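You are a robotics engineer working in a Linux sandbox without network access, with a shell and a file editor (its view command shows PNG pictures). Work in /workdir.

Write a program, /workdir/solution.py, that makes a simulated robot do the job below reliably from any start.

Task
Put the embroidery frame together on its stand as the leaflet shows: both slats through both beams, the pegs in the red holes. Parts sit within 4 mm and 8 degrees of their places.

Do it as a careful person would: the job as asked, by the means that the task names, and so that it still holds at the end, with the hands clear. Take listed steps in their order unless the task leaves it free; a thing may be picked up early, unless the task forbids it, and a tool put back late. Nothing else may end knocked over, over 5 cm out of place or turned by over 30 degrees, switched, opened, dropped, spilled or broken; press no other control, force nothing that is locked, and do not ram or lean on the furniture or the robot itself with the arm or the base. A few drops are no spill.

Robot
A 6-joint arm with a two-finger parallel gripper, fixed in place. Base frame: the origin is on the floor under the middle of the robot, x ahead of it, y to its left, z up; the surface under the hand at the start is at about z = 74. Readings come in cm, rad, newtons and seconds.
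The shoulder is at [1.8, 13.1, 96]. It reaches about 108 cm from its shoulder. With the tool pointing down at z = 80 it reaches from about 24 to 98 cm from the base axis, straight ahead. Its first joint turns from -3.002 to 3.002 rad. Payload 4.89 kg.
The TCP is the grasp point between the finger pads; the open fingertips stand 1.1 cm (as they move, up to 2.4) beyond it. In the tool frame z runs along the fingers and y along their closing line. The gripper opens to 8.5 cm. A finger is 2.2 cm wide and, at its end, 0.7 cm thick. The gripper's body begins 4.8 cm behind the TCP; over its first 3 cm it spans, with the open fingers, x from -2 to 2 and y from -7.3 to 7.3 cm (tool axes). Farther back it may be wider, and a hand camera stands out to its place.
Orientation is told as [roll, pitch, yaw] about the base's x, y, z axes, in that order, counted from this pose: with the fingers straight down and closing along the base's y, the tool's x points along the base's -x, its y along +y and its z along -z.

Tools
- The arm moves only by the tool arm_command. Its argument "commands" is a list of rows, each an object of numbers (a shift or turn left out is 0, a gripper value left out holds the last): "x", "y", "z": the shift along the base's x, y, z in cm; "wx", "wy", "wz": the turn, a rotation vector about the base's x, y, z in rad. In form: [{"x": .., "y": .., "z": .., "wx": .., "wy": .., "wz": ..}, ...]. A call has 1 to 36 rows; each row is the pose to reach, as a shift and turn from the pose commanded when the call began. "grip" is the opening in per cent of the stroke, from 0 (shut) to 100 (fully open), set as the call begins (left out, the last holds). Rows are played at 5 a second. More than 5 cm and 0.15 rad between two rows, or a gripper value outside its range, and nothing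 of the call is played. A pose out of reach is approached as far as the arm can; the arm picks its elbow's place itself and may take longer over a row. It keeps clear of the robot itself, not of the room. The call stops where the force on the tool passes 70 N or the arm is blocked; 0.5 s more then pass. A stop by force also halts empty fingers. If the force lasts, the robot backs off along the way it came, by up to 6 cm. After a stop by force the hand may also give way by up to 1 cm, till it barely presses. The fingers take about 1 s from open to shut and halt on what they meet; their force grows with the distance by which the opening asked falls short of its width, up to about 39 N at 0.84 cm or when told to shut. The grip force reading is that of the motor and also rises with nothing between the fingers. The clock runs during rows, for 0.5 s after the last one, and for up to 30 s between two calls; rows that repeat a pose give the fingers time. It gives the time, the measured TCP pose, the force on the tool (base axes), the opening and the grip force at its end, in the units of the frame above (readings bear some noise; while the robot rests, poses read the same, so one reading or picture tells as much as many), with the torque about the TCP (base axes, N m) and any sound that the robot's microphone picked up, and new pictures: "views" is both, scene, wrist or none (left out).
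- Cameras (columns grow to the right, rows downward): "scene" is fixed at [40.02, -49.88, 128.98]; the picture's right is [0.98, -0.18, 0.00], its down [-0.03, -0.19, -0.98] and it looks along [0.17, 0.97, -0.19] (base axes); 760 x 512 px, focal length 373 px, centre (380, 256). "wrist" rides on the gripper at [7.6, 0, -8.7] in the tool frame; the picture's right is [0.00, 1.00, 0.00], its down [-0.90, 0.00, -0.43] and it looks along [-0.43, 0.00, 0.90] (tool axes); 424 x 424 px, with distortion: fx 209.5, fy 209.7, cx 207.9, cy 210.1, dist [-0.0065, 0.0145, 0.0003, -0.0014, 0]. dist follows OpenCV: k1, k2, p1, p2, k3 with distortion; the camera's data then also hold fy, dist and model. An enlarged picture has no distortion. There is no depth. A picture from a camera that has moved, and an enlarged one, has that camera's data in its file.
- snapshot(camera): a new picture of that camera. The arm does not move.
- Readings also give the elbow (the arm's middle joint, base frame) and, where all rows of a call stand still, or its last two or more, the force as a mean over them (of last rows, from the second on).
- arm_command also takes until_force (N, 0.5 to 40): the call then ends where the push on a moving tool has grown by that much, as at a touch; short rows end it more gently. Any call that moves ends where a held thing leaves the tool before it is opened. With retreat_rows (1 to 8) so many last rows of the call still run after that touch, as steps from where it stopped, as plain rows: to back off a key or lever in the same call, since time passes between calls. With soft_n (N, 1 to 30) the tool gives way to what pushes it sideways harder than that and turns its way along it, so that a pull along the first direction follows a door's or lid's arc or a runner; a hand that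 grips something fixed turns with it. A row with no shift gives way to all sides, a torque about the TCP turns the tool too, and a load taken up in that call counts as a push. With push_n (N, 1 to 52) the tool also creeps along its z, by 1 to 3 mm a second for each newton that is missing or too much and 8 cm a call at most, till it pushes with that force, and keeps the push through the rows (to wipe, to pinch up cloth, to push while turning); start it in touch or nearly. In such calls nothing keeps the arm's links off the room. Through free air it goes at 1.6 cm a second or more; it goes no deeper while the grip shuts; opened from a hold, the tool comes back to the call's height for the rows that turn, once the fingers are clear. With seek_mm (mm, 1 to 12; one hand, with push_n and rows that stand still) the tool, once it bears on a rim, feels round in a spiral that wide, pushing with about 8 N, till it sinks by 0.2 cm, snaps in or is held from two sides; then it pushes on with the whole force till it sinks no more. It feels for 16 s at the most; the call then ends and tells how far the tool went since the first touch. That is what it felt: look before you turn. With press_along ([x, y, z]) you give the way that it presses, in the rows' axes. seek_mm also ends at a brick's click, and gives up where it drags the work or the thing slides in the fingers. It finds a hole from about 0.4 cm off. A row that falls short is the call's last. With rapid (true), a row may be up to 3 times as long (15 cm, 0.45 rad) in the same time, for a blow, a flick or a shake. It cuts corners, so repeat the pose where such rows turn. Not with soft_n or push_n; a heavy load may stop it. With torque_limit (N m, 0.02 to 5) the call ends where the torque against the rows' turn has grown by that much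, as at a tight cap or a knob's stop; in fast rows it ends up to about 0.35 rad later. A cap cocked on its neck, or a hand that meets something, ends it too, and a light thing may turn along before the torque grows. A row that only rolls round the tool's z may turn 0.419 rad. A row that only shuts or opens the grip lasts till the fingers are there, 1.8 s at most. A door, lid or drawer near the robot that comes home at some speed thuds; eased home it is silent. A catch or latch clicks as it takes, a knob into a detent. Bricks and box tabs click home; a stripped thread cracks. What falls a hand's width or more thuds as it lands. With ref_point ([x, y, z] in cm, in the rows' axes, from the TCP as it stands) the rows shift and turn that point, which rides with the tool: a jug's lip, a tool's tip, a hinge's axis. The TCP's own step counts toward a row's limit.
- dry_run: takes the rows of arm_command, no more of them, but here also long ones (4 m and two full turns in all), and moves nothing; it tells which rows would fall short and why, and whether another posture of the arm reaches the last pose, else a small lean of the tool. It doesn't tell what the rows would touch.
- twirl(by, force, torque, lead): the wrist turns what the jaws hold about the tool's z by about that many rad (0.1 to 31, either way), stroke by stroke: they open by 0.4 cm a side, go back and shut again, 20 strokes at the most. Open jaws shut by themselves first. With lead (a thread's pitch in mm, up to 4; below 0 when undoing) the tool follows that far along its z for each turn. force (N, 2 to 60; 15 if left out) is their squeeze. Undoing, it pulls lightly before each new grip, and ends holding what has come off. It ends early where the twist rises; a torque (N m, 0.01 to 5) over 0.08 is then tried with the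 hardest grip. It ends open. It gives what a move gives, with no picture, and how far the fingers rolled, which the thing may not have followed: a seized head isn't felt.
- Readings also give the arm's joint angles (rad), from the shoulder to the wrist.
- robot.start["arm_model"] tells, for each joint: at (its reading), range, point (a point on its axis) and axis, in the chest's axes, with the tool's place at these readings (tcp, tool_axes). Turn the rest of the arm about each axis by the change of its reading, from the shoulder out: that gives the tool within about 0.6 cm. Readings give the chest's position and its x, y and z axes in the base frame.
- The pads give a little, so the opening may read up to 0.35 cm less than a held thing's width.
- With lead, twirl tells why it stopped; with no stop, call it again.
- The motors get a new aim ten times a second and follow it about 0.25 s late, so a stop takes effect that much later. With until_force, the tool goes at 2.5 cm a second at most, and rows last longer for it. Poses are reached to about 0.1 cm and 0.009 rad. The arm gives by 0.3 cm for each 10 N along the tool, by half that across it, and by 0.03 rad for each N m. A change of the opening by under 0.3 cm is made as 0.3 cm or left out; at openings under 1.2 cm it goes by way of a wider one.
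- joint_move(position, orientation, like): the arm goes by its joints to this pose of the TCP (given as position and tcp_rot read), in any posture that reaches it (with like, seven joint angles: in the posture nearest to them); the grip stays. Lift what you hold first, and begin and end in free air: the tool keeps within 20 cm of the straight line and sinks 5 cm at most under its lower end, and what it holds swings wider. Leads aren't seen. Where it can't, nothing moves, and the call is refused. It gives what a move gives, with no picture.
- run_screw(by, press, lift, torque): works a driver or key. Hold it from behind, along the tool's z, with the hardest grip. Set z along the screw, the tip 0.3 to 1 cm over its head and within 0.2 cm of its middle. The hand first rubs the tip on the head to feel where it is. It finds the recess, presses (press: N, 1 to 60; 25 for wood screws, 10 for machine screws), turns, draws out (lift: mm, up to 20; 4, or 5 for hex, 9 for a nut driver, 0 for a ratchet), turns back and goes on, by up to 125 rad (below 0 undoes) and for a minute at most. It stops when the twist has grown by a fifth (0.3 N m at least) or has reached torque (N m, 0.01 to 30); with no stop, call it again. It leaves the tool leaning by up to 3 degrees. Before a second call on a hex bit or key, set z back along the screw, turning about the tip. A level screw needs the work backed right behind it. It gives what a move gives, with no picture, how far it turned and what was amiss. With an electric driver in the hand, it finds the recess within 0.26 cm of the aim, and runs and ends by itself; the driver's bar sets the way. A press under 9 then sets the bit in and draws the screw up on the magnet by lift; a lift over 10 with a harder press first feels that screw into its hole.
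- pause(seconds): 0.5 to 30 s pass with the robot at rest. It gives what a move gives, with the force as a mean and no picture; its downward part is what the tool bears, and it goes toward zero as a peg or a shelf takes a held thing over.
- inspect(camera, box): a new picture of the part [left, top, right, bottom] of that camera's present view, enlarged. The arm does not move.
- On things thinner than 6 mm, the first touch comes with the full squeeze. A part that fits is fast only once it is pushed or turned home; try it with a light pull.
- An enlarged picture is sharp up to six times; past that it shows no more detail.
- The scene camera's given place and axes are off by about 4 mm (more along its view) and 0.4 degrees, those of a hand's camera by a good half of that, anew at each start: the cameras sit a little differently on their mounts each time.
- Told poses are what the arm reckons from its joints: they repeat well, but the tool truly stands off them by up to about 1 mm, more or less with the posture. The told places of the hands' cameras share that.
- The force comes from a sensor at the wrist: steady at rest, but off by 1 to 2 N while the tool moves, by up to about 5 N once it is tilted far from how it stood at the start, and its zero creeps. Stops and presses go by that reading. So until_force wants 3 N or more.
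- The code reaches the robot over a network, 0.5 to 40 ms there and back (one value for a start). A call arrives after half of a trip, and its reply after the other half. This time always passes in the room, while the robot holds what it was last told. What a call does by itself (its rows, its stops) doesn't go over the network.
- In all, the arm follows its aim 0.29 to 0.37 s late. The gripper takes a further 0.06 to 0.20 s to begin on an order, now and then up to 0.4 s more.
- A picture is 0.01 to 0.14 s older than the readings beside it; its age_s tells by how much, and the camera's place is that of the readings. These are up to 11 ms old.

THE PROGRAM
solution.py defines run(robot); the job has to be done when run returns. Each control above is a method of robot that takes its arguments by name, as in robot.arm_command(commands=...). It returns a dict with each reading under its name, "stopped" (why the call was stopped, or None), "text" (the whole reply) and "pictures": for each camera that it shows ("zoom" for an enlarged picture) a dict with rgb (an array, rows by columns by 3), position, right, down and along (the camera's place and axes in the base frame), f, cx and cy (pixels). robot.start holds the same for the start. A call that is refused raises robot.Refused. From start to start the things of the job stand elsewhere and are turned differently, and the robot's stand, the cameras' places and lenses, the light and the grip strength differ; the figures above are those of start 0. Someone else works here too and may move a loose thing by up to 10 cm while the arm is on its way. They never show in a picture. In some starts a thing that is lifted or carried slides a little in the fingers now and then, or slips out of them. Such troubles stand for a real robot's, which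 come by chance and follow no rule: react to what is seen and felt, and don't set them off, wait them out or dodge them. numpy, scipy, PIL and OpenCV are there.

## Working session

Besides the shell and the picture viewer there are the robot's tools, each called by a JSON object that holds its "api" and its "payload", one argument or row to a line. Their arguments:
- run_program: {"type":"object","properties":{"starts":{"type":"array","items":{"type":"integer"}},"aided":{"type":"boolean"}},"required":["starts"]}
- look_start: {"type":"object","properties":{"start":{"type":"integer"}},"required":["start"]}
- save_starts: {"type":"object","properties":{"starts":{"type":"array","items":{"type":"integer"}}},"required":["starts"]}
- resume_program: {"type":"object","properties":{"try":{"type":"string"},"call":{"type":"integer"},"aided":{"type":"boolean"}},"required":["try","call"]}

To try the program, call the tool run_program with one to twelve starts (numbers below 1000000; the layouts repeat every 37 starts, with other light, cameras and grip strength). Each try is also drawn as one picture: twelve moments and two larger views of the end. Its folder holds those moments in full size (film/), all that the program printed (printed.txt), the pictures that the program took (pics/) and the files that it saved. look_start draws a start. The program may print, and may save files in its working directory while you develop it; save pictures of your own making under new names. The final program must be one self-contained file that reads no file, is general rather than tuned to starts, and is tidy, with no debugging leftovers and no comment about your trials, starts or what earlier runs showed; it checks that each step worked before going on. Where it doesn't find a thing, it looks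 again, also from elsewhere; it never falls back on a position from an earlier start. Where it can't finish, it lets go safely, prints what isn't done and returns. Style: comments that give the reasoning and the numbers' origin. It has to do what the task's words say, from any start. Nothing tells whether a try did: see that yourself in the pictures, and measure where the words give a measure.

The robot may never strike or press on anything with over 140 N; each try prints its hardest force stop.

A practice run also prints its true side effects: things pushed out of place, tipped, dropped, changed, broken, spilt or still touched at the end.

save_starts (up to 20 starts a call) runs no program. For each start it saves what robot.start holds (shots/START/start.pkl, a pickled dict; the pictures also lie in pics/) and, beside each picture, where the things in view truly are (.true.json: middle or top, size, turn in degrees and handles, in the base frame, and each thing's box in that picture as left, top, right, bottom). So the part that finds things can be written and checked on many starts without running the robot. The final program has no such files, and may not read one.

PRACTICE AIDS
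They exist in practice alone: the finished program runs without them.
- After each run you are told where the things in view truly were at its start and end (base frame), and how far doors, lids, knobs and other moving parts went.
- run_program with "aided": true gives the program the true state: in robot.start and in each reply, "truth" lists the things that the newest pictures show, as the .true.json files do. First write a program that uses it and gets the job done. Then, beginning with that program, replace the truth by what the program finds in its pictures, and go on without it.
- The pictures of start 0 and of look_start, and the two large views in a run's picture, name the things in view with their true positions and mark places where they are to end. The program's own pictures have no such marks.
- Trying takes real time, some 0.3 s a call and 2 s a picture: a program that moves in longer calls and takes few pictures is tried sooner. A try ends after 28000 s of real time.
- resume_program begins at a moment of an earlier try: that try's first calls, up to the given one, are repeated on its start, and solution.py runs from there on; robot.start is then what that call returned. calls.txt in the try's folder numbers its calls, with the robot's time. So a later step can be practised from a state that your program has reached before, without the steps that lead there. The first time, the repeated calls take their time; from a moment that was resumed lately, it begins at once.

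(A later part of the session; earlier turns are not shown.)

```bash
cd /workdir && cat my/dbg.py my/gremlin.py my/mk.sh my/d.sh my/dev.py my/v.py my/t19.py my/t20.py my/t21.py; ls; ls runs 2>/dev/null | tail -5
```

```text
# ---- development only ----
import pickle as _pk, time as _tm
_LOG = []
def desc(T): return '%s y%.2f t%s' % (np.round(T[:3, 3], 2), np.degrees(bearing(T[:3, 0])), np.round(np.degrees(np.arcsin(np.clip(T[2, :2],-1,1))), 2))
def d6(T): return '%s %s' % (np.round(T[:3, 3], 2), np.round(np.degrees(rotvec(T)), 2))
np.set_printoptions(suppress=True)
import sys as _sys, builtins as _bi
_F = open('dbg.txt', 'w', buffering=1)
def dp(*a): _bi.print(*a, file=_F)
def print(*a):
    dp('>>>>', *a); _bi.print('#%d' % _R[0].n, *a)
    e = _sys.exc_info()[1]
    if e is not None and not isinstance(e, Trouble):
        import traceback; _bi.print(traceback.format_exc()[-700:])
_R = []
def _where(k=2):
    f = _sys._getframe(k); n = []
    while f and len(n) < 4:
        if f.f_code.co_name not in ('follow', 'feel', 'set_gap', '_take', '_pic', '_gfollow', '_gclose', '<listcomp>', '<genexpr>'): n.append(f.f_code.co_name)
        f = f.f_back
    return '<'.join(n[:3])
class _Robot:
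    def __init__(s, r): s.r = r; s.start = r.start; s.Refused = r.Refused; s.n = 0; s.last = r.start; _R[:] = [s]
    def __getattr__(s, name):
        def call(**kw):
            s.n += 1; rep = getattr(s.r, name)(**kw)
            if name == 'inspect':
                s.pic = (s.n, rep['pictures']['zoom'], rep.get('truth'))
            elif 'position' in rep:
                s.last = rep
                extra = [l for l in rep['text'].split('\n') if ':' in l and l.split(':')[0] not in ('clock','position','tcp_rot','contact_force','torque','finger_gap','finger_force','joint angles','elbow','joints allow a turn about the tool\'s z of','chest position','chest axes') or ':' not in l]
                dp(' #%d t%.0f %s r%d %s gap %.2f F%s %s' % (s.n, rep['clock'], _where(), len(kw.get('commands', [])), rep['position'], rep['finger_gap'], rep['contact_force'], ' '.join(extra).replace('the force on the tool changed by as much as was asked; the commanded pose now lies on the row\'s line, as far along as the tool got','TOUCH')[:200]))
            return rep
        return call
_picture = Arm.picture
def _pic(self, things, target=None, radius=None):
    v = _picture(self, things, target, radius); n, p, truth = self.robot.pic
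    v.rec = dict(n=n, where=_where(), picture={k: p[k] for k in ('rgb', 'f', 'cx', 'cy')}, truth=truth, carrier=self.pose, gap=self.gap, seat=self.lens.seat, balance=self.lens.balance,
                 things=[(t.shape.name, t.pose.copy()) for t in things], fits=[])
    _LOG.append(v.rec); dp(' #%d picture %s' % (n, v.rec['where'])); return v
Arm.picture = _pic
_fit = fit
def fit(things, views, slack, *a, **k):
    before = [t.pose for t in things]; q = _fit(things, views, slack, *a, **k)
    for t, b in zip(things, before):
        views[-1].rec['fits'].append((t.shape.name, b, t.pose.copy(), q, _where()))
        if _where().split('<')[0] not in ('best_of','weed'): dp('    fit %s %s q%.2f %s moved %s' % (_where().split('<')[0], t.shape.name, q, desc(t.pose), d6(inverse(b) @ t.pose)))
    return q
_Jtake = Job.take
def _take(self, part, plan):
    t = plan.hold.tool
    dp('== take %s at %s cost %.1f along %.1f fingers %s gap %.1f goal %s' % (part.shape.name, desc(plan.frame), plan.cost, plan.hold.along, np.round(t[:3, 2], 2), plan.gap, desc(plan.goal)))
    _Jtake(self, part, plan); dp('   in hand off', d6(t @ self.arm.in_hand))
Job.take = _take
_Jg = Job.gauge
def gauge(self):
    v = _Jg(self); return v
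_note = Bench.note_parts
def _np(self, view, *a):
    f = _note(self, view, *a)
    for t in f: view.rec['fits'].append((t.shape.name, t.pose, t.pose.copy(), t.share, 'found'))
    dp('    found', '; '.join('%s %s q%.2f' % (t.shape.name, desc(t.pose), t.share) for t in f), '| loose', ''.join(t.shape.name[0] for t in self.loose)); return f
Bench.note_parts = _np
_cal = Job.calibrate
def calibrate(self):
    _cal(self); dp('== seat', np.round((inverse(CAMERA) @ self.arm.lens.seat)[:3, 3], 2), np.round(rotvec(inverse(CAMERA) @ self.arm.lens.seat), 4))
Job.calibrate = calibrate
MAX_TROUBLES = 6
_run = run
def run(robot):
    try: _run(_Robot(robot))
    finally: _pk.dump(_LOG, open('log.pkl', 'wb'))

# ---- development only: extra drops at random moments ----
_rng = np.random.default_rng()
_G = dict(rows=None, left=5)
_P = {BEAM: 0.5, SLAT: 0.5, PEG: 0.25}
_close_on = Job.close_on
def _gclose(self, part, hold):
    _close_on(self, part, hold)
    _G['rows'] = int(_rng.uniform(12, 130 if part.shape is SLAT else 95)) if _G['left'] and _rng.random() < _P.get(part.shape, 0) else None
Job.close_on = _gclose
_follow = Arm.follow
def _gfollow(self, poses, gap=None, **options):
    if self.held and _G['rows'] is not None:
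        if len(poses) > _G['rows'] >= 0:
            k, _G['rows'] = _G['rows'], None
            _G['left'] -= 1
            _follow(self, poses[:k + 1], gap, **options)
            self.dropped, self.held = self.held, None
            dp('== GREMLIN drops', self.dropped.shape.name, desc(self.dropped.pose))
            op = self.opening
            _follow(self, [self.aim] if options else poses[k:k + 3], min(self.gap + 2.0, 8.5)); _follow(self, [self.aim], 0); self.opening = op
            raise Trouble('the %s was dropped on purpose' % self.dropped.shape.name)
        _G['rows'] = max(_G['rows'] - len(poses) - 4, 0)
    return _follow(self, poses, gap, **options)
Arm.follow = _gfollow
MAX_TROUBLES = 12
#!/bin/bash
# mk.sh [final | extra.py]
cd /workdir
if [ "$1" = final ]; then cat src/[0-9]*.py > solution.py; else cat src/[0-9]*.py my/dbg.py ${1:+my/$1} > solution.py; fi
python -m py_compile solution.py && rm -rf __pycache__; wc -l solution.py
#!/bin/bash
# d.sh RUN from to : condensed debug log
f=$(ls -d /workdir/runs/$1*|head -1)/dbg.txt
awk -v a=$2 -v b=$3 '/^ #[0-9]+ /{n=substr($1,2)+0} n>=a&&n<=b' $f | grep -v "${4:-found\|picture\|find_fix\|survey}" | sed 's/<carry_on.*<run//; s/<carry_on//; s/<fill//; s/ gap / g/; s/mean force.*//; s/  */ /g; s/\[ /[/g; s/-0\.\([] ]\)/0\1/g; s/ 0\.\([] ]\)/ 0\1/g; s/stopped in //' | cut -c1-${5:-190}
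import sys,glob,pickle; sys.path.insert(0,'/workdir/my')
from lg import show
def lib(upto='99'):
    return ''.join(open(f).read() for f in sorted(glob.glob('/workdir/src/[0-9]*.py')) if f.split('/')[-1][:2]<=upto)
exec(compile(lib(),'lib','exec'))
np.set_printoptions(suppress=True,linewidth=200)
SH={s.name:s for s in (BEAM,SLAT,PEG,STAND,BLOCK,REST,LEAFLET,*RIGHTED)}
def folder(run): return sorted(glob.glob(f'/workdir/runs/{run}' if '_' in run else f'/workdir/runs/{run}*'))[0]
def load(run): return pickle.load(open(folder(run)+'/log.pkl','rb'))
def things_of(r): return [Thing(SH[n],p) for n,p in r['things'] if n in SH]
def mkview(r,lens=None,things=None):
    if lens is None: lens=Lens(r['seat']); lens.balance=r['balance']
    v=View(r['picture'],lens,r['carrier'],r['gap'],things_of(r) if things is None else things); v.rec=r; return v
PAL=np.array([[90,90,90],[0,140,0],[240,200,100],[110,60,20],[255,0,0],[0,0,255],[255,255,255],[0,0,0]],np.uint8)
def draw(v,things,reach=0.1,lab=False):
    im=PAL[v.labels].copy() if lab else np.clip(v.rgb*1.3,0,255).astype(np.uint8)
    if not lab: im[v.labels==HAND]=im[v.labels==HAND]//2+np.array([30,0,40],np.uint8)
    for t in things:
        s=outline_samples(v,t)
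        if not s or not len(s[0]): continue
        own,at,n,r,c=s; sc=v.f/np.linalg.norm(t.position-v.camera[:3,3]); off=find_edges(v,at,n,c,max(1.5,reach*sc))
        for a,o in zip(at,off): cv2.circle(im,(int(a[0]*16),int(a[1]*16)),12,(255,0,255) if np.isnan(o) else (0,255,255) if abs(o)<max(1.2,.06*sc) else (255,255,0),-1,cv2.LINE_AA,4)
    return im
def desc(T): return '%s y%.2f t%s' % (np.round(T[:3, 3], 2), np.degrees(bearing(T[:3, 0])), np.round(np.degrees(np.arcsin(np.clip(T[2, :2],-1,1))), 2))
def d6(T): return '%s %s' % (np.round(T[:3, 3], 2), np.round(np.degrees(rotvec(T)), 2))
def bench_at(run,n):
    """the bench as the log knew it at picture n"""
    log=load(run); b=Bench(); b.map_table([mkview(r) for r in log if r['where'].startswith('survey') and r['n']<=n][-12:])
    r=[r for r in log if r['n']<=n][-1]
    for t in things_of(r):
        t.share=0.9; t.slack=RESTING
        if t.shape in (STAND,REST,BLOCK,LEAFLET): b.fixtures.append(t); continue
        pl=[p for p in PLACES if p[0] is t.shape and p not in b.fitted and distance(b.goal(p),t.pose)<0.35]
        if pl: b.fitted[pl[0]]=t
        else: b.loose.append(t)
    return b
# v.py RUN cols [lab] calls...   show logged pictures with the fitted things
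from dev import *
L=load(sys.argv[1]); args=sys.argv[3:]; lab='lab' in args; raw='raw' in args; args=[a for a in args if a not in('lab','raw')]
def want(r):
    for a in args:
        if a[0].isdigit():
            lo,hi=(a.split('-')*2)[:2] if '-' not in a else a.split('-')
            if int(lo)<=r['n']<=int(hi): return True
        elif a in r['where']: return True
    return not args
ims=[];names=[]
for r in L:
    if not want(r): continue
    th=things_of(r); fitted=[]
    for n,b,p,q,w in r['fits']:
        if w.startswith('best_of') or n not in SH: continue
        t=next((t for t in th if t.shape.name==n and np.allclose(t.pose,b,atol=1e-6)),None) or next((t for t in th if t.shape.name==n and distance(t.pose,p)<1.5),None)
        if t is None: t=Thing(SH[n],p); th.append(t)
        t.pose=p
        if t not in fitted: fitted.append(t)
    v=mkview(r,things=th); ims.append(np.clip(v.rgb*1.3,0,255).astype(np.uint8) if raw else draw(v,fitted)); names.append('%d %s'%(r['n'],r['where']))
    if lab: ims.append(draw(v,[],lab=True)); names.append('')
show(ims,names,int(sys.argv[2]))
from dev import *
run,n=sys.argv[1],int(sys.argv[2])
b=bench_at(run,n); print([(t.shape.name,desc(t.pose)) for t in b.things])
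place=[p for p in PLACES if p not in b.fitted][0]; goals=goal_frames(place[0],b.goal(place),place[2])
for p in [t for t in b.loose if t.kind is place[0]]:
    print(desc(p.pose),'covered',b.is_covered(p),'hind',[desc(o.pose) for o in b.hindrances(p,place)],'fit',cost_of(plan_fitting(b,p,goals)),'least',least_cost(b,p,goals),'fetch',cost_of(plan_fetching(b,p)),cost_of(plan_fetching(b,p,goals)),len(list(itertools.islice(b.free_spots(p),300))))
    for h in FETCHING_HOLDS[p.shape][:8]:
        tool=p.pose@h.tool; print('  ',h.along,np.round(h.tool[:3,2],1),'%.1f'%Posture(tool).spare,'%.2f'%b.room_down(tool,bulk(h.span+1.6),[p]),[w.cost for w in ways_to_take(b,p,h)])
from dev import *
import time
run=sys.argv[1]; b=bench_at(run,int(sys.argv[2]))
for r in load(run):
    if r['n'] in map(int,sys.argv[2:]):
        b.loose=[t for t in b.loose if t.shape is PEG]; v=mkview(r,things=b.things); t0=time.time(); b.note_parts(v); b.note_strays(v)
        print(r['n'],r['where'][:12],'; '.join('%s %s q%.2f'%(t.shape.name,desc(t.pose),t.share) for t in b.loose if t.shape is not PEG),'%.1fs'%(time.time()-t0))
# offline: review on logged check_frame views, and fixtures from later surveys
from dev import *
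for run,ns in (('024_start66',(384,386)),('024_start66',(426,428)),('024_start70',(185,187))):
    log=load(run); rs=[r for r in log if 'check_frame' in r['where'] and r['n']<=ns[-1]][-3:]
    b=bench_at(run,rs[0]['n']-1 if False else rs[-1]['n']); 
    r=rs[0]; b.fitted={}
    print(run,[r['n'] for r in rs]); am=b.review([mkview(r) for r in rs]); print(' amiss',am,[(p[0].name,p[1:],desc(t.pose)) for p,t in b.fitted.items() if p[0] is SLAT],len(b.fitted))
log=load('024_start66'); b=bench_at('024_start66',355); vs=[mkview(r,things=[]) for r in log if 360<r['n']<372 and r['where'].startswith('survey')]
print([(t.shape.name,desc(t.pose),round(fit([Thing(t.shape,t.pose)],vs,RESTING),2)) for t in b.fixtures+find_fixtures(vs)])
b.study(vs); print([(t.shape.name,desc(t.pose)) for t in b.fixtures])
my
pics
runs
shots
solution.py
src
start0
025_start79
025_start80
025_start81
025_start82
025_start83
```

```bash
cd /workdir && cp -r src my/src_025 && my/d.sh 025_start78 150 260 "found\|picture\|find_fix\|survey\|study" 200 | head -150
```

```text
 #158 t376 travel<look<check_frame r16 [61.64, 47.0, 102.84] g8.51 F[-0.6, 1.3, -0.3] 
 fit check_frame stand q0.81 [59.13 44.9 74. ] y53.53 t[0 0] moved [-0.15 0.09 0 ] [0 0 0.03]
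 #160 t380 travel<look<check_frame r16 [65.22, 43.04, 102.27] g8.51 F[-0.8, 0.8, 0.0] 
 fit check_frame stand q0.85 [59.14 44.92 74. ] y53.56 t[0 0] moved [0.02 0 0 ] [0. 0 0.03]
 fit sits_in beam q0.83 [66.03 39.94 79.56] y53.86 t[0.12 -0.15] moved [0.09 -0.05 0.01] [-0.15 -0.12 0.3 ]
 fit sits_in beam q0.82 [66.03 39.95 79.55] y53.85 t[0 0] moved [0. 0 0.] [0 0 0.29]
 fit sits_in beam q0.82 [52.36 49.96 79.53] y53.65 t[0.04 -0.73] moved [0.03 0 -0.02] [-0.73 -0.04 0.08]
 fit sits_in beam q0.83 [52.36 49.97 79.55] y53.62 t[0 0] moved [0. 0 0] [0 0 0.06]
 fit sits_in slat q0.94 [54.37 38.47 79.44] y143.55 t[0.2 4.05] moved [0.05 -0.02 -0.11] [4.05 -0.2 -0.21]
 fit sits_in slat q0.90 [54.41 38.51 79.55] y143.62 t[0. 0] moved [-0.01 -0.05 0 ] [0. 0 -0.14]
 fit sits_in slat q0.00 [63.99 51.49 79.55] y143.76 t[0. 0] moved [0. 0 0.] [0. 0 0]
 #162 t389 travel<look<scan r17 [45.33, 66.23, 95.37] g8.51 F[0.0, 0.6, 0.1] 
 fit look_closely slat q0.20 [45.49 66.31 76.3 ] y-31.14 t[0. 0] moved [0.01 -0.61 0 ] [0 0 -1.7]
 #164 t391 travel<look<look_closely r5 [40.81, 58.6, 93.22] g8.51 F[1.0, -0.4, 0.4] 
 #166 t393 travel<look<look_closely r6 [45.61, 66.48, 95.44] g8.51 F[-0.1, 0.5, 0.1] 
 fit look_closely slat q0.58 [45.17 65.8 76.3 ] y-33.74 t[0. 0] moved [-0.01 -0.6 0 ] [0 0 -2.61]
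 #168 t397 travel<look<scan r16 [43.01, 68.04, 95.18] g8.51 F[0.5, 0.6, 0.2] 
 fit look_closely slat q0.78 [44.96 65.54 76.3 ] y-35.08 t[0 0] moved [-0.02 -0.33 0 ] [0 0 -1.34]
 #170 t400 travel<look<look_closely r8 [36.18, 58.27, 91.67] g8.51 F[1.8, -0.1, 0.8] 
 #172 t403 travel<look<look_closely r9 [44.05, 68.12, 95.22] g8.51 F[-0.2, 0.6, 0.6] 
 fit look_closely slat q0.41 [44.92 65.48 76.3 ] y-35.37 t[0 0] moved [0. -0.07 0 ] [0 0 -0.28]
 #174 t409 travel<look<scan r15 [44.44, 64.79, 97.02] g8.51 F[0.0, 1.4, -0.1] 
 fit look_closely slat q0.98 [44.81 65.42 77.91] y144.08 t[-6.39 -0.64] moved [-0.02 -0.01 0.01] [-0.32 -0.09 0 ]
 #176 t411 travel<look<look_closely r2 [45.74, 65.04, 97.01] g8.51 F[-0.8, 0.8, 0.0] 
 #178 t413 travel<look<look_closely r6 [39.31, 58.34, 94.84] g8.51 F[0.8, 0.4, 0.3] 
 fit look_closely slat q0.99 [44.78 65.43 77.98] y144.02 t[-6.6 -0.4] moved [0.02 0.01 0.07] [0.24 0.21 -0.06]
== take slat at [44.78 65.43 77.98] y-35.98 t[6.6 0.4] cost 2.4 along -6.0 fingers [0. 0 -1.] g4.2 goal [63.99 51.49 79.55] y-36.24 t[0. 0]
 #180 t420 travel<take<advance r16 [39.8, 69.01, 85.71] g8.51 F[-0.1, -0.3, 0.5] 
 fit measure slat q0.99 [44.76 65.49 77.97] y-36.00 t[6.6 0.41] moved [-0.06 0.04 0 ] [0 0 -0.02]
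 #182 t424 take<advance r15 [39.76, 69.09, 78.78] g4.20 F[0.1, 0.0, 0.8] 
 fit measure slat q1.00 [44.79 65.43 77.98] y-35.97 t[6.6 0.4] moved [0.06 -0.04 0 ] [0 0 0.03]
 #184 t426 close_on<take<advance r2 [39.75, 69.09, 78.8] g2.60 F[0.2, 0.2, 1.0] 
 #185 t427 bring<take<advance r6 [39.96, 69.12, 81.03] g2.60 F[-0.3, -0.3, -0.3] 
 fit measure slat q1.00 [44.86 65.54 79.48] y-36.36 t[0.2 0.74] moved [-0.02 0.01 -0.03] [0.25 -0.14 -0.1 ]
 in hand off [0.07 0.03 -0.06] [0.51 -0.03 0.11]
 #187 t429 bring<enter_slot<thread_slat r6 [38.23, 70.33, 81.1] g2.60 F[0.6, -0.7, -0.1] 
 #188 t430 bring<enter_slot<thread_slat r2 [38.24, 70.32, 81.11] g2.60 F[0.4, -0.5, -0.4] 
 #189 t432 bring<enter_slot<thread_slat r7 [39.4, 69.5, 81.09] g2.60 F[0.1, 0.5, 0.0] 
== GREMLIN drops slat [44.3 65.91 79.55] y-36.30 t[0.26 0.22]
 #190 t434 bring<enter_slot<thread_slat r2 [39.41, 69.51, 81.09] g4.64 F[-0.1, 0.3, 0.2] 
 #191 t436 bring<enter_slot<thread_slat r2 [39.41, 69.51, 81.09] g0.00 F[0.2, 0.3, 0.1] 
>>>> Looking again, for the slat was dropped on purpose.
 #192 t438 let_go r2 [39.41, 69.51, 81.09] g4.16 F[0.3, 0.4, 0.1] 
 #193 t440 rise<let_go r10 [39.4, 69.53, 85.62] g4.16 F[0.4, 0.1, -0.4] 
 #206 t465 travel<look<check_frame r16 [61.53, 46.91, 102.85] g8.51 F[-0.1, 1.2, -0.4] 
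 fit check_frame stand q0.84 [59.14 44.88 74. ] y53.50 t[0. 0] moved [-0.06 0.05 0 ] [0 0 -0.09]
 #208 t469 travel<look<check_frame r16 [65.19, 43.01, 102.26] g8.51 F[0.0, 1.3, -0.2] 
 fit check_frame stand q0.82 [59.12 44.92 74. ] y53.58 t[0. 0] moved [0.01 0.04 0 ] [0 0 0.08]
 fit sits_in beam q0.85 [66.02 39.94 79.65] y53.87 t[0.27 -0.06] moved [0.09 -0.06 0.1 ] [-0.06 -0.27 0.29]
 fit sits_in beam q0.89 [66.01 39.92 79.55] y53.87 t[0. 0] moved [-0.02 0 0 ] [0 0 0.29]
 fit sits_in beam q0.83 [52.39 49.94 79.63] y53.60 t[0.1 -0.62] moved [0.05 -0.06 0.08] [-0.62 -0.1 0.02]
 fit sits_in beam q0.86 [52.36 49.96 79.55] y53.62 t[0. 0] moved [0. 0.04 0 ] [0 0 0.04]
 fit sits_in slat q0.90 [54.38 38.49 79.48] y143.58 t[-0.04 2.06] moved [0.06 -0.05 -0.07] [2.06 0.03 -0.11]
 fit sits_in slat q0.89 [54.41 38.5 79.55] y143.57 t[0 0] moved [-0.01 -0.03 0 ] [0. 0 -0.11]
 fit sits_in slat q0.00 [63.99 51.49 79.56] y144.22 t[-0.04 0 ] moved [0 -0.02 0.01] [0. 0.04 0.54]
 #210 t475 travel<look<scan r17 [44.49, 66.15, 95.36] g8.51 F[-0.2, 1.2, 0.5] 
 fit look_closely slat q0.41 [44.77 66.35 76.3 ] y-33.62 t[0. 0] moved [0.11 -0.42 0 ] [0 0 -1.3]
 #212 t478 travel<look<look_closely r5 [39.61, 59.01, 93.2] g8.51 F[0.6, 0.2, 0.6] 
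 #214 t480 travel<look<look_closely r6 [45.43, 66.17, 95.41] g8.51 F[-0.3, 0.7, 0.1] 
 fit look_closely slat q0.37 [44.86 66.54 76.3 ] y-32.66 t[0 0] moved [-0.03 0.21 0 ] [0 0 0.96]
 #216 t484 travel<look<scan r16 [42.64, 68.77, 95.16] g8.51 F[0.4, 0.6, 0.4] 
 fit look_closely slat q0.63 [44.55 66.09 76.3 ] y-34.87 t[0 0] moved [-0.01 -0.55 0 ] [0 0 -2.21]
 #218 t487 travel<look<look_closely r8 [35.75, 58.79, 91.69] g8.51 F[2.0, -0.1, 0.8] 
 #220 t489 travel<look<look_closely r9 [43.66, 68.59, 95.21] g8.51 F[-0.7, 0.4, -0.1] 
 fit look_closely slat q0.34 [44.31 65.74 76.3 ] y-36.68 t[0 0] moved [0.01 -0.42 0 ] [0. 0 -1.82]
 #222 t497 travel<look<scan r15 [43.93, 65.37, 96.86] g8.51 F[0.0, 0.8, 0.2] 
 fit look_closely slat q0.98 [44.3 65.93 77.79] y143.82 t[-6.07 -0.83] moved [0.03 0.02 0 ] [-0.31 -0.02 -0.07]
 #224 t498 travel<look<look_closely r2 [45.43, 65.42, 96.85] g8.51 F[0.1, 1.0, 0.1] 
 #226 t500 travel<look<look_closely r6 [38.69, 58.92, 94.71] g8.51 F[0.7, 0.3, 0.6] 
 fit look_closely slat q0.98 [44.3 65.89 77.91] y143.80 t[-6.27 -0.47] moved [-0.03 0.03 0.12] [0.36 0.19 -0.02]
== take slat at [44.3 65.89 77.91] y143.80 t[-6.27 -0.47] cost 2.5 along -6.0 fingers [0. 0 -1.] g4.2 goal [63.98 51.47 79.55] y-36.32 t[0. 0]
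 #228 t509 travel<take<advance r17 [48.96, 62.41, 85.68] g8.51 F[-0.5, 0.6, 0.2] 
 fit measure slat q0.99 [44.29 65.88 77.91] y143.73 t[-6.27 -0.48] moved [0. 0.01 0 ] [0 0 -0.07]
 #230 t512 take<advance r13 [48.97, 62.42, 80.07] g4.16 F[0.2, 0.5, 0.9] 
 fit measure slat q0.99 [44.24 65.94 77.9 ] y143.72 t[-6.27 -0.48] moved [0.08 -0.02 0 ] [0. 0 -0.01]
 #232 t514 close_on<take<advance r2 [48.96, 62.43, 80.08] g2.60 F[-0.1, 0.6, 0.8] 
 #233 t515 bring<take<advance r5 [48.99, 62.43, 80.07] g2.60 F[0.7, 0.3, 1.7] row 3: TOUCH
 #234 t516 bring<take<advance r5 [48.97, 62.43, 80.03] g2.60 F[0.3, -0.3, 0.7] row 2: TOUCH
>>>> Looking again, for the slat is caught in the frame.
 #235 t518 release<let_go r2 [48.98, 62.42, 80.04] g3.65 F[0.3, 0.2, -0.1] 
 #236 t519 let_go r2 [48.98, 62.42, 80.03] g3.65 F[0.3, 0.0, -0.1] 
 #237 t522 rise<let_go r13 [48.96, 62.39, 85.71] g3.65 F[0.3, 0.4, -0.3] 
 #248 t545 travel<look<check_frame r13 [61.46, 46.9, 102.83] g8.47 F[-0.4, 0.4, -0.2] 
 fit check_frame stand q0.79 [59.18 44.9 74. ] y53.56 t[0. 0] moved [0.05 0.01 0 ] [0 0 -0.09]
 #250 t549 travel<look<check_frame r16 [65.16, 42.96, 102.22] g8.47 F[-0.4, 0.7, 0.5] 
 fit check_frame stand q0.83 [59.12 44.95 74. ] y53.59 t[0. 0] moved [0. 0.08 0 ] [0. 0 0.03]
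 fit sits_in beam q0.81 [66.05 39.99 79.73] y53.87 t[0.17 -0.04] moved [0.12 -0.07 0.18] [-0.04 -0.17 0.28]
 fit sits_in beam q0.85 [66.02 39.95 79.55] y53.90 t[0. 0] moved [-0.05 0 0 ] [0 0 0.31]
 fit sits_in beam q0.83 [52.46 49.96 79.75] y53.68 t[0.07 -0.51] moved [0.08 -0.12 0.2 ] [-0.51 -0.07 0.09]
 fit sits_in beam q0.88 [52.38 49.97 79.55] y53.74 t[0. 0] moved [-0.04 0.08 0 ] [0 0 0.15]
 fit sits_in slat q0.90 [54.4 38.51 79.52] y143.64 t[-0.26 1.97] moved [0.06 -0.06 -0.03] [1.97 0.26 -0.06]
 fit sits_in slat q0.89 [54.42 38.52 79.55] y143.57 t[0 0] moved [-0.01 -0.01 0 ] [0. 0 -0.13]
 fit sits_in slat q0.03 [63.17 52.44 79.57] y145.84 t[0.51 -0.37] moved [1.21 -0.27 0.02] [-0.36 -0.51 2.14]
 #252 t560 travel<look<scan r17 [43.85, 65.34, 97.07] g8.47 F[-0.4, 1.4, 0.0] 
 fit look_closely slat q0.85 [44.25 65.88 78. ] y144.04 t[-4.84 -0.5 ] moved [-0.09 0.06 0 ] [0 0 0.44]
 #254 t562 travel<look<look_closely r2 [45.4, 65.41, 97.09] g8.47 F[-0.5, 1.0, 0.2] 
 #256 t564 travel<look<look_closely r6 [38.72, 58.82, 94.84] g8.47 F[0.8, 0.2, 0.0] 
 fit look_closely slat q0.67 [44.25 65.87 78. ] y144.07 t[-4.84 -0.5 ] moved [-0.01 0.01 0 ] [0 0 0.03]
== take slat at [44.25 65.87 78. ] y-35.93 t[4.84 0.5 ] cost 3.1 along -12.4 fingers [0. 0 -1.] g4.2 goal [63.98 51.5 79.55] y-36.31 t[0. 0]
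 #258 t575 travel<take<advance r16 [34.1, 73.25, 85.65] g8.47 F[0.2, -0.1, 0.2] 
 fit measure slat q0.88 [44.22 65.93 78. ] y-36.32 t[4.84 0.53] moved [-0.06 0.04 0 ] [0. 0 -0.38]
 #260 t579 take<advance r15 [34.1, 73.35, 79.06] g4.16 F[0.2, 0.5, 0.4] 
```

```bash
cd /workdir && grep -n "GREMLIN\|>>>>" runs/025_start77/dbg.txt runs/025_start75/dbg.txt runs/025_start83/dbg.txt runs/025_start78/dbg.txt | cut -c1-200; ls runs/025_start77; cat runs/025_start77/printed.txt | tail -30 | cut -c1-250
```

```text
runs/025_start77/dbg.txt:125:== GREMLIN drops beam [51.65 39.09 80.81] y44.66 t[-2.84 -0.12]
runs/025_start77/dbg.txt:128:>>>> Looking again, for the beam was dropped on purpose.
runs/025_start77/dbg.txt:218:== GREMLIN drops slat [64.02 15.06 79.63] y134.86 t[0.44 0.27]
runs/025_start77/dbg.txt:221:>>>> Looking again, for the slat was dropped on purpose.
runs/025_start77/dbg.txt:269:>>>> Looking again, for a beam does not sit in its place.
runs/025_start77/dbg.txt:408:>>>> Looking again, for a beam does not sit in its place.
runs/025_start77/dbg.txt:547:>>>> Looking again, for a beam does not sit in its place.
runs/025_start77/dbg.txt:648:== GREMLIN drops beam [63.26 26.81 81.38] y44.97 t[-2.64  0.  ]
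runs/025_start77/dbg.txt:651:>>>> Looking again, for the beam was dropped on purpose.
runs/025_start77/dbg.txt:755:== GREMLIN drops beam [63.58 27.06 80.78] y44.67 t[-2.8   0.04]
runs/025_start77/dbg.txt:758:>>>> Looking again, for the beam was dropped on purpose.
runs/025_start77/dbg.txt:899:>>>> Looking again, for a beam does not sit in its place.
runs/025_start77/dbg.txt:1020:>>>> Looking again, for a beam does not sit in its place.
runs/025_start77/dbg.txt:1141:>>>> Looking again, for a beam does not sit in its place.
runs/025_start77/dbg.txt:1225:== GREMLIN drops beam [63.46 26.93 80.83] y44.68 t[-3.16 -0.24]
runs/025_start77/dbg.txt:1228:>>>> Looking again, for the beam was dropped on purpose.
runs/025_start77/dbg.txt:1348:>>>> Looking again, for a beam does not sit in its place.
runs/025_start77/dbg.txt:1349:>>>> Not done; still to be fitted: beam, slat, slat, peg, peg, peg, peg.
runs/025_start75/dbg.txt:129:== GREMLIN drops beam [45.87 69.9  82.69] y20.55 t[0. 0.]
runs/025_start75/dbg.txt:132:>>>> Looking again, for the beam was dropped on purpose.
runs/025_start75/dbg.txt:199:== GREMLIN drops beam [41.12 48.84 80.89] y-133.97 t[-3.06  0.07]
runs/025_start75/dbg.txt:202:>>>> Looking again, for the beam was dropped on purpose.
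runs/025_start75/dbg.txt:265:== GREMLIN drops beam [40.93 48.64 85.16] y-133.78 t[ 0.01 -0.03]
runs/025_start75/dbg.txt:268:>>>> Looking again, for the beam was dropped on purpose.
runs/025_start75/dbg.txt:366:== GREMLIN drops slat [54.79 24.43 79.6 ] y136.49 t[0.29 0.27]
runs/025_start75/dbg.txt:369:>>>> Looking again, for the slat was dropped on purpose.
runs/025_start75/dbg.txt:417:>>>> Looking again, for a beam does not sit in its place.
runs/025_start75/dbg.txt:502:== GREMLIN drops beam [53.28 37.   80.71] y46.00 t[-2.64  0.21]
runs/025_start75/dbg.txt:505:>>>> Looking again, for the beam was dropped on purpose.
runs/025_start75/dbg.txt:628:>>>> Looking again, for a beam does not sit in its place.
runs/025_start75/dbg.txt:713:>>>> Looking again, for a beam does not sit in its place.
runs/025_start75/dbg.txt:808:>>>> Looking again, for a beam does not sit in its place.
runs/025_start75/dbg.txt:893:>>>> Looking again, for a beam does not sit in its place.
runs/025_start75/dbg.txt:978:>>>> Looking again, for a beam does not sit in its place.
runs/025_start75/dbg.txt:1063:>>>> Looking again, for a beam does not sit in its place.
runs/025_start75/dbg.txt:1064:>>>> Not done; still to be fitted: beam, slat, slat, peg, peg, peg, peg.
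runs/025_start83/dbg.txt:118:>>>> Looking again, for the beam slipped out of the fingers.
runs/025_start83/dbg.txt:212:== GREMLIN drops slat [69.97 21.13 85.35] y-126.36 t[-0.   0.4]
runs/025_start83/dbg.txt:215:>>>> Looking again, for the slat was dropped on purpose.
runs/025_start83/dbg.txt:313:== GREMLIN drops slat [35.81 55.47 79.56] y-32.74 t[0.6  0.34]
runs/025_start83/dbg.txt:316:>>>> Looking again, for the slat was dropped on purpose.
runs/025_start83/dbg.txt:364:>>>> Looking again, for a beam does not sit in its place.
runs/025_start83/dbg.txt:484:>>>> Looking again, for the beam does not go into its cradle.
runs/025_start83/dbg.txt:589:>>>> Looking again, for the beam does not go into its cradle.
runs/025_start83/dbg.txt:654:== GREMLIN drops beam [26.41 80.61 92.1 ] y15.66 t[ 1.4  -3.64]
runs/025_start83/dbg.txt:657:>>>> Looking again, for the beam was dropped on purpose.
runs/025_start83/dbg.txt:761:>>>> Looking again, for a beam does not sit in its place.
runs/025_start83/dbg.txt:841:>>>> Looking again, for the beam slipped out of the fingers.
runs/025_start83/dbg.txt:947:== GREMLIN drops beam [50.04 56.03 80.77] y57.72 t[-1.56 -0.33]
runs/025_start83/dbg.txt:950:>>>> Looking again, for the beam was dropped on purpose.
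runs/025_start83/dbg.txt:1081:>>>> Looking again, for the beam does not go into its cradle.
runs/025_start83/dbg.txt:1186:>>>> Looking again, for the beam does not go into its cradle.
runs/025_start83/dbg.txt:1195:>>>> Not done; still to be fitted: beam, slat, slat, peg, peg, peg, peg.
runs/025_start78/dbg.txt:152:== GREMLIN drops slat [43.35 51.72 85.37] y-39.19 t[ 0.17 -0.23]
runs/025_start78/dbg.txt:155:>>>> Looking again, for the slat was dropped on purpose.
runs/025_start78/dbg.txt:275:== GREMLIN drops slat [44.82 65.53 79.62] y-36.23 t[ 0.19 -0.09]
runs/025_start78/dbg.txt:278:>>>> Looking again, for the slat was dropped on purpose.
runs/025_start78/dbg.txt:363:== GREMLIN drops slat [44.3  65.91 79.55] y-36.30 t[0.26 0.22]
runs/025_start78/dbg.txt:366:>>>> Looking again, for the slat was dropped on purpose.
runs/025_start78/dbg.txt:449:>>>> Looking again, for the slat is caught in the frame.
runs/025_start78/dbg.txt:510:>>>> Looking again, for the fingers did not close on the slat.
runs/025_start78/dbg.txt:575:>>>> Looking again, for the slat is caught in the frame.
runs/025_start78/dbg.txt:668:>>>> Looking again, for the slat is caught in the frame.
runs/025_start78/dbg.txt:764:>>>> Looking again, for the slat is caught in the frame.
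runs/025_start78/dbg.txt:827:>>>> Looking again, for the slat is caught in the frame.
runs/025_start78/dbg.txt:920:>>>> Looking again, for the slat is caught in the frame.
runs/025_start78/dbg.txt:1004:>>>> Looking again, for the slat is caught in the frame.
runs/025_start78/dbg.txt:1097:>>>> Looking again, for the slat is caught in the frame.
runs/025_start78/dbg.txt:1101:>>>> Not done; still to be fitted: slat, peg, peg, peg, peg.
calls.txt
dbg.txt
film
film.png
log.pkl
pics
printed.txt
solution.py
#64 Looking again, for the beam was dropped on purpose.
#114 Looking again, for the slat was dropped on purpose.
#134 Looking again, for a beam does not sit in its place.
#218 Looking again, for a beam does not sit in its place.
#298 Looking again, for a beam does not sit in its place.
#357 Looking again, for the beam was dropped on purpose.
#419 Looking again, for the beam was dropped on purpose.
#501 Looking again, for a beam does not sit in its place.
#569 Looking again, for a beam does not sit in its place.
#637 Looking again, for a beam does not sit in its place.
#685 Looking again, for the beam was dropped on purpose.
#757 Looking again, for a beam does not sit in its place.
#757 Not done; still to be fitted: beam, slat, slat, peg, peg, peg, peg.
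```

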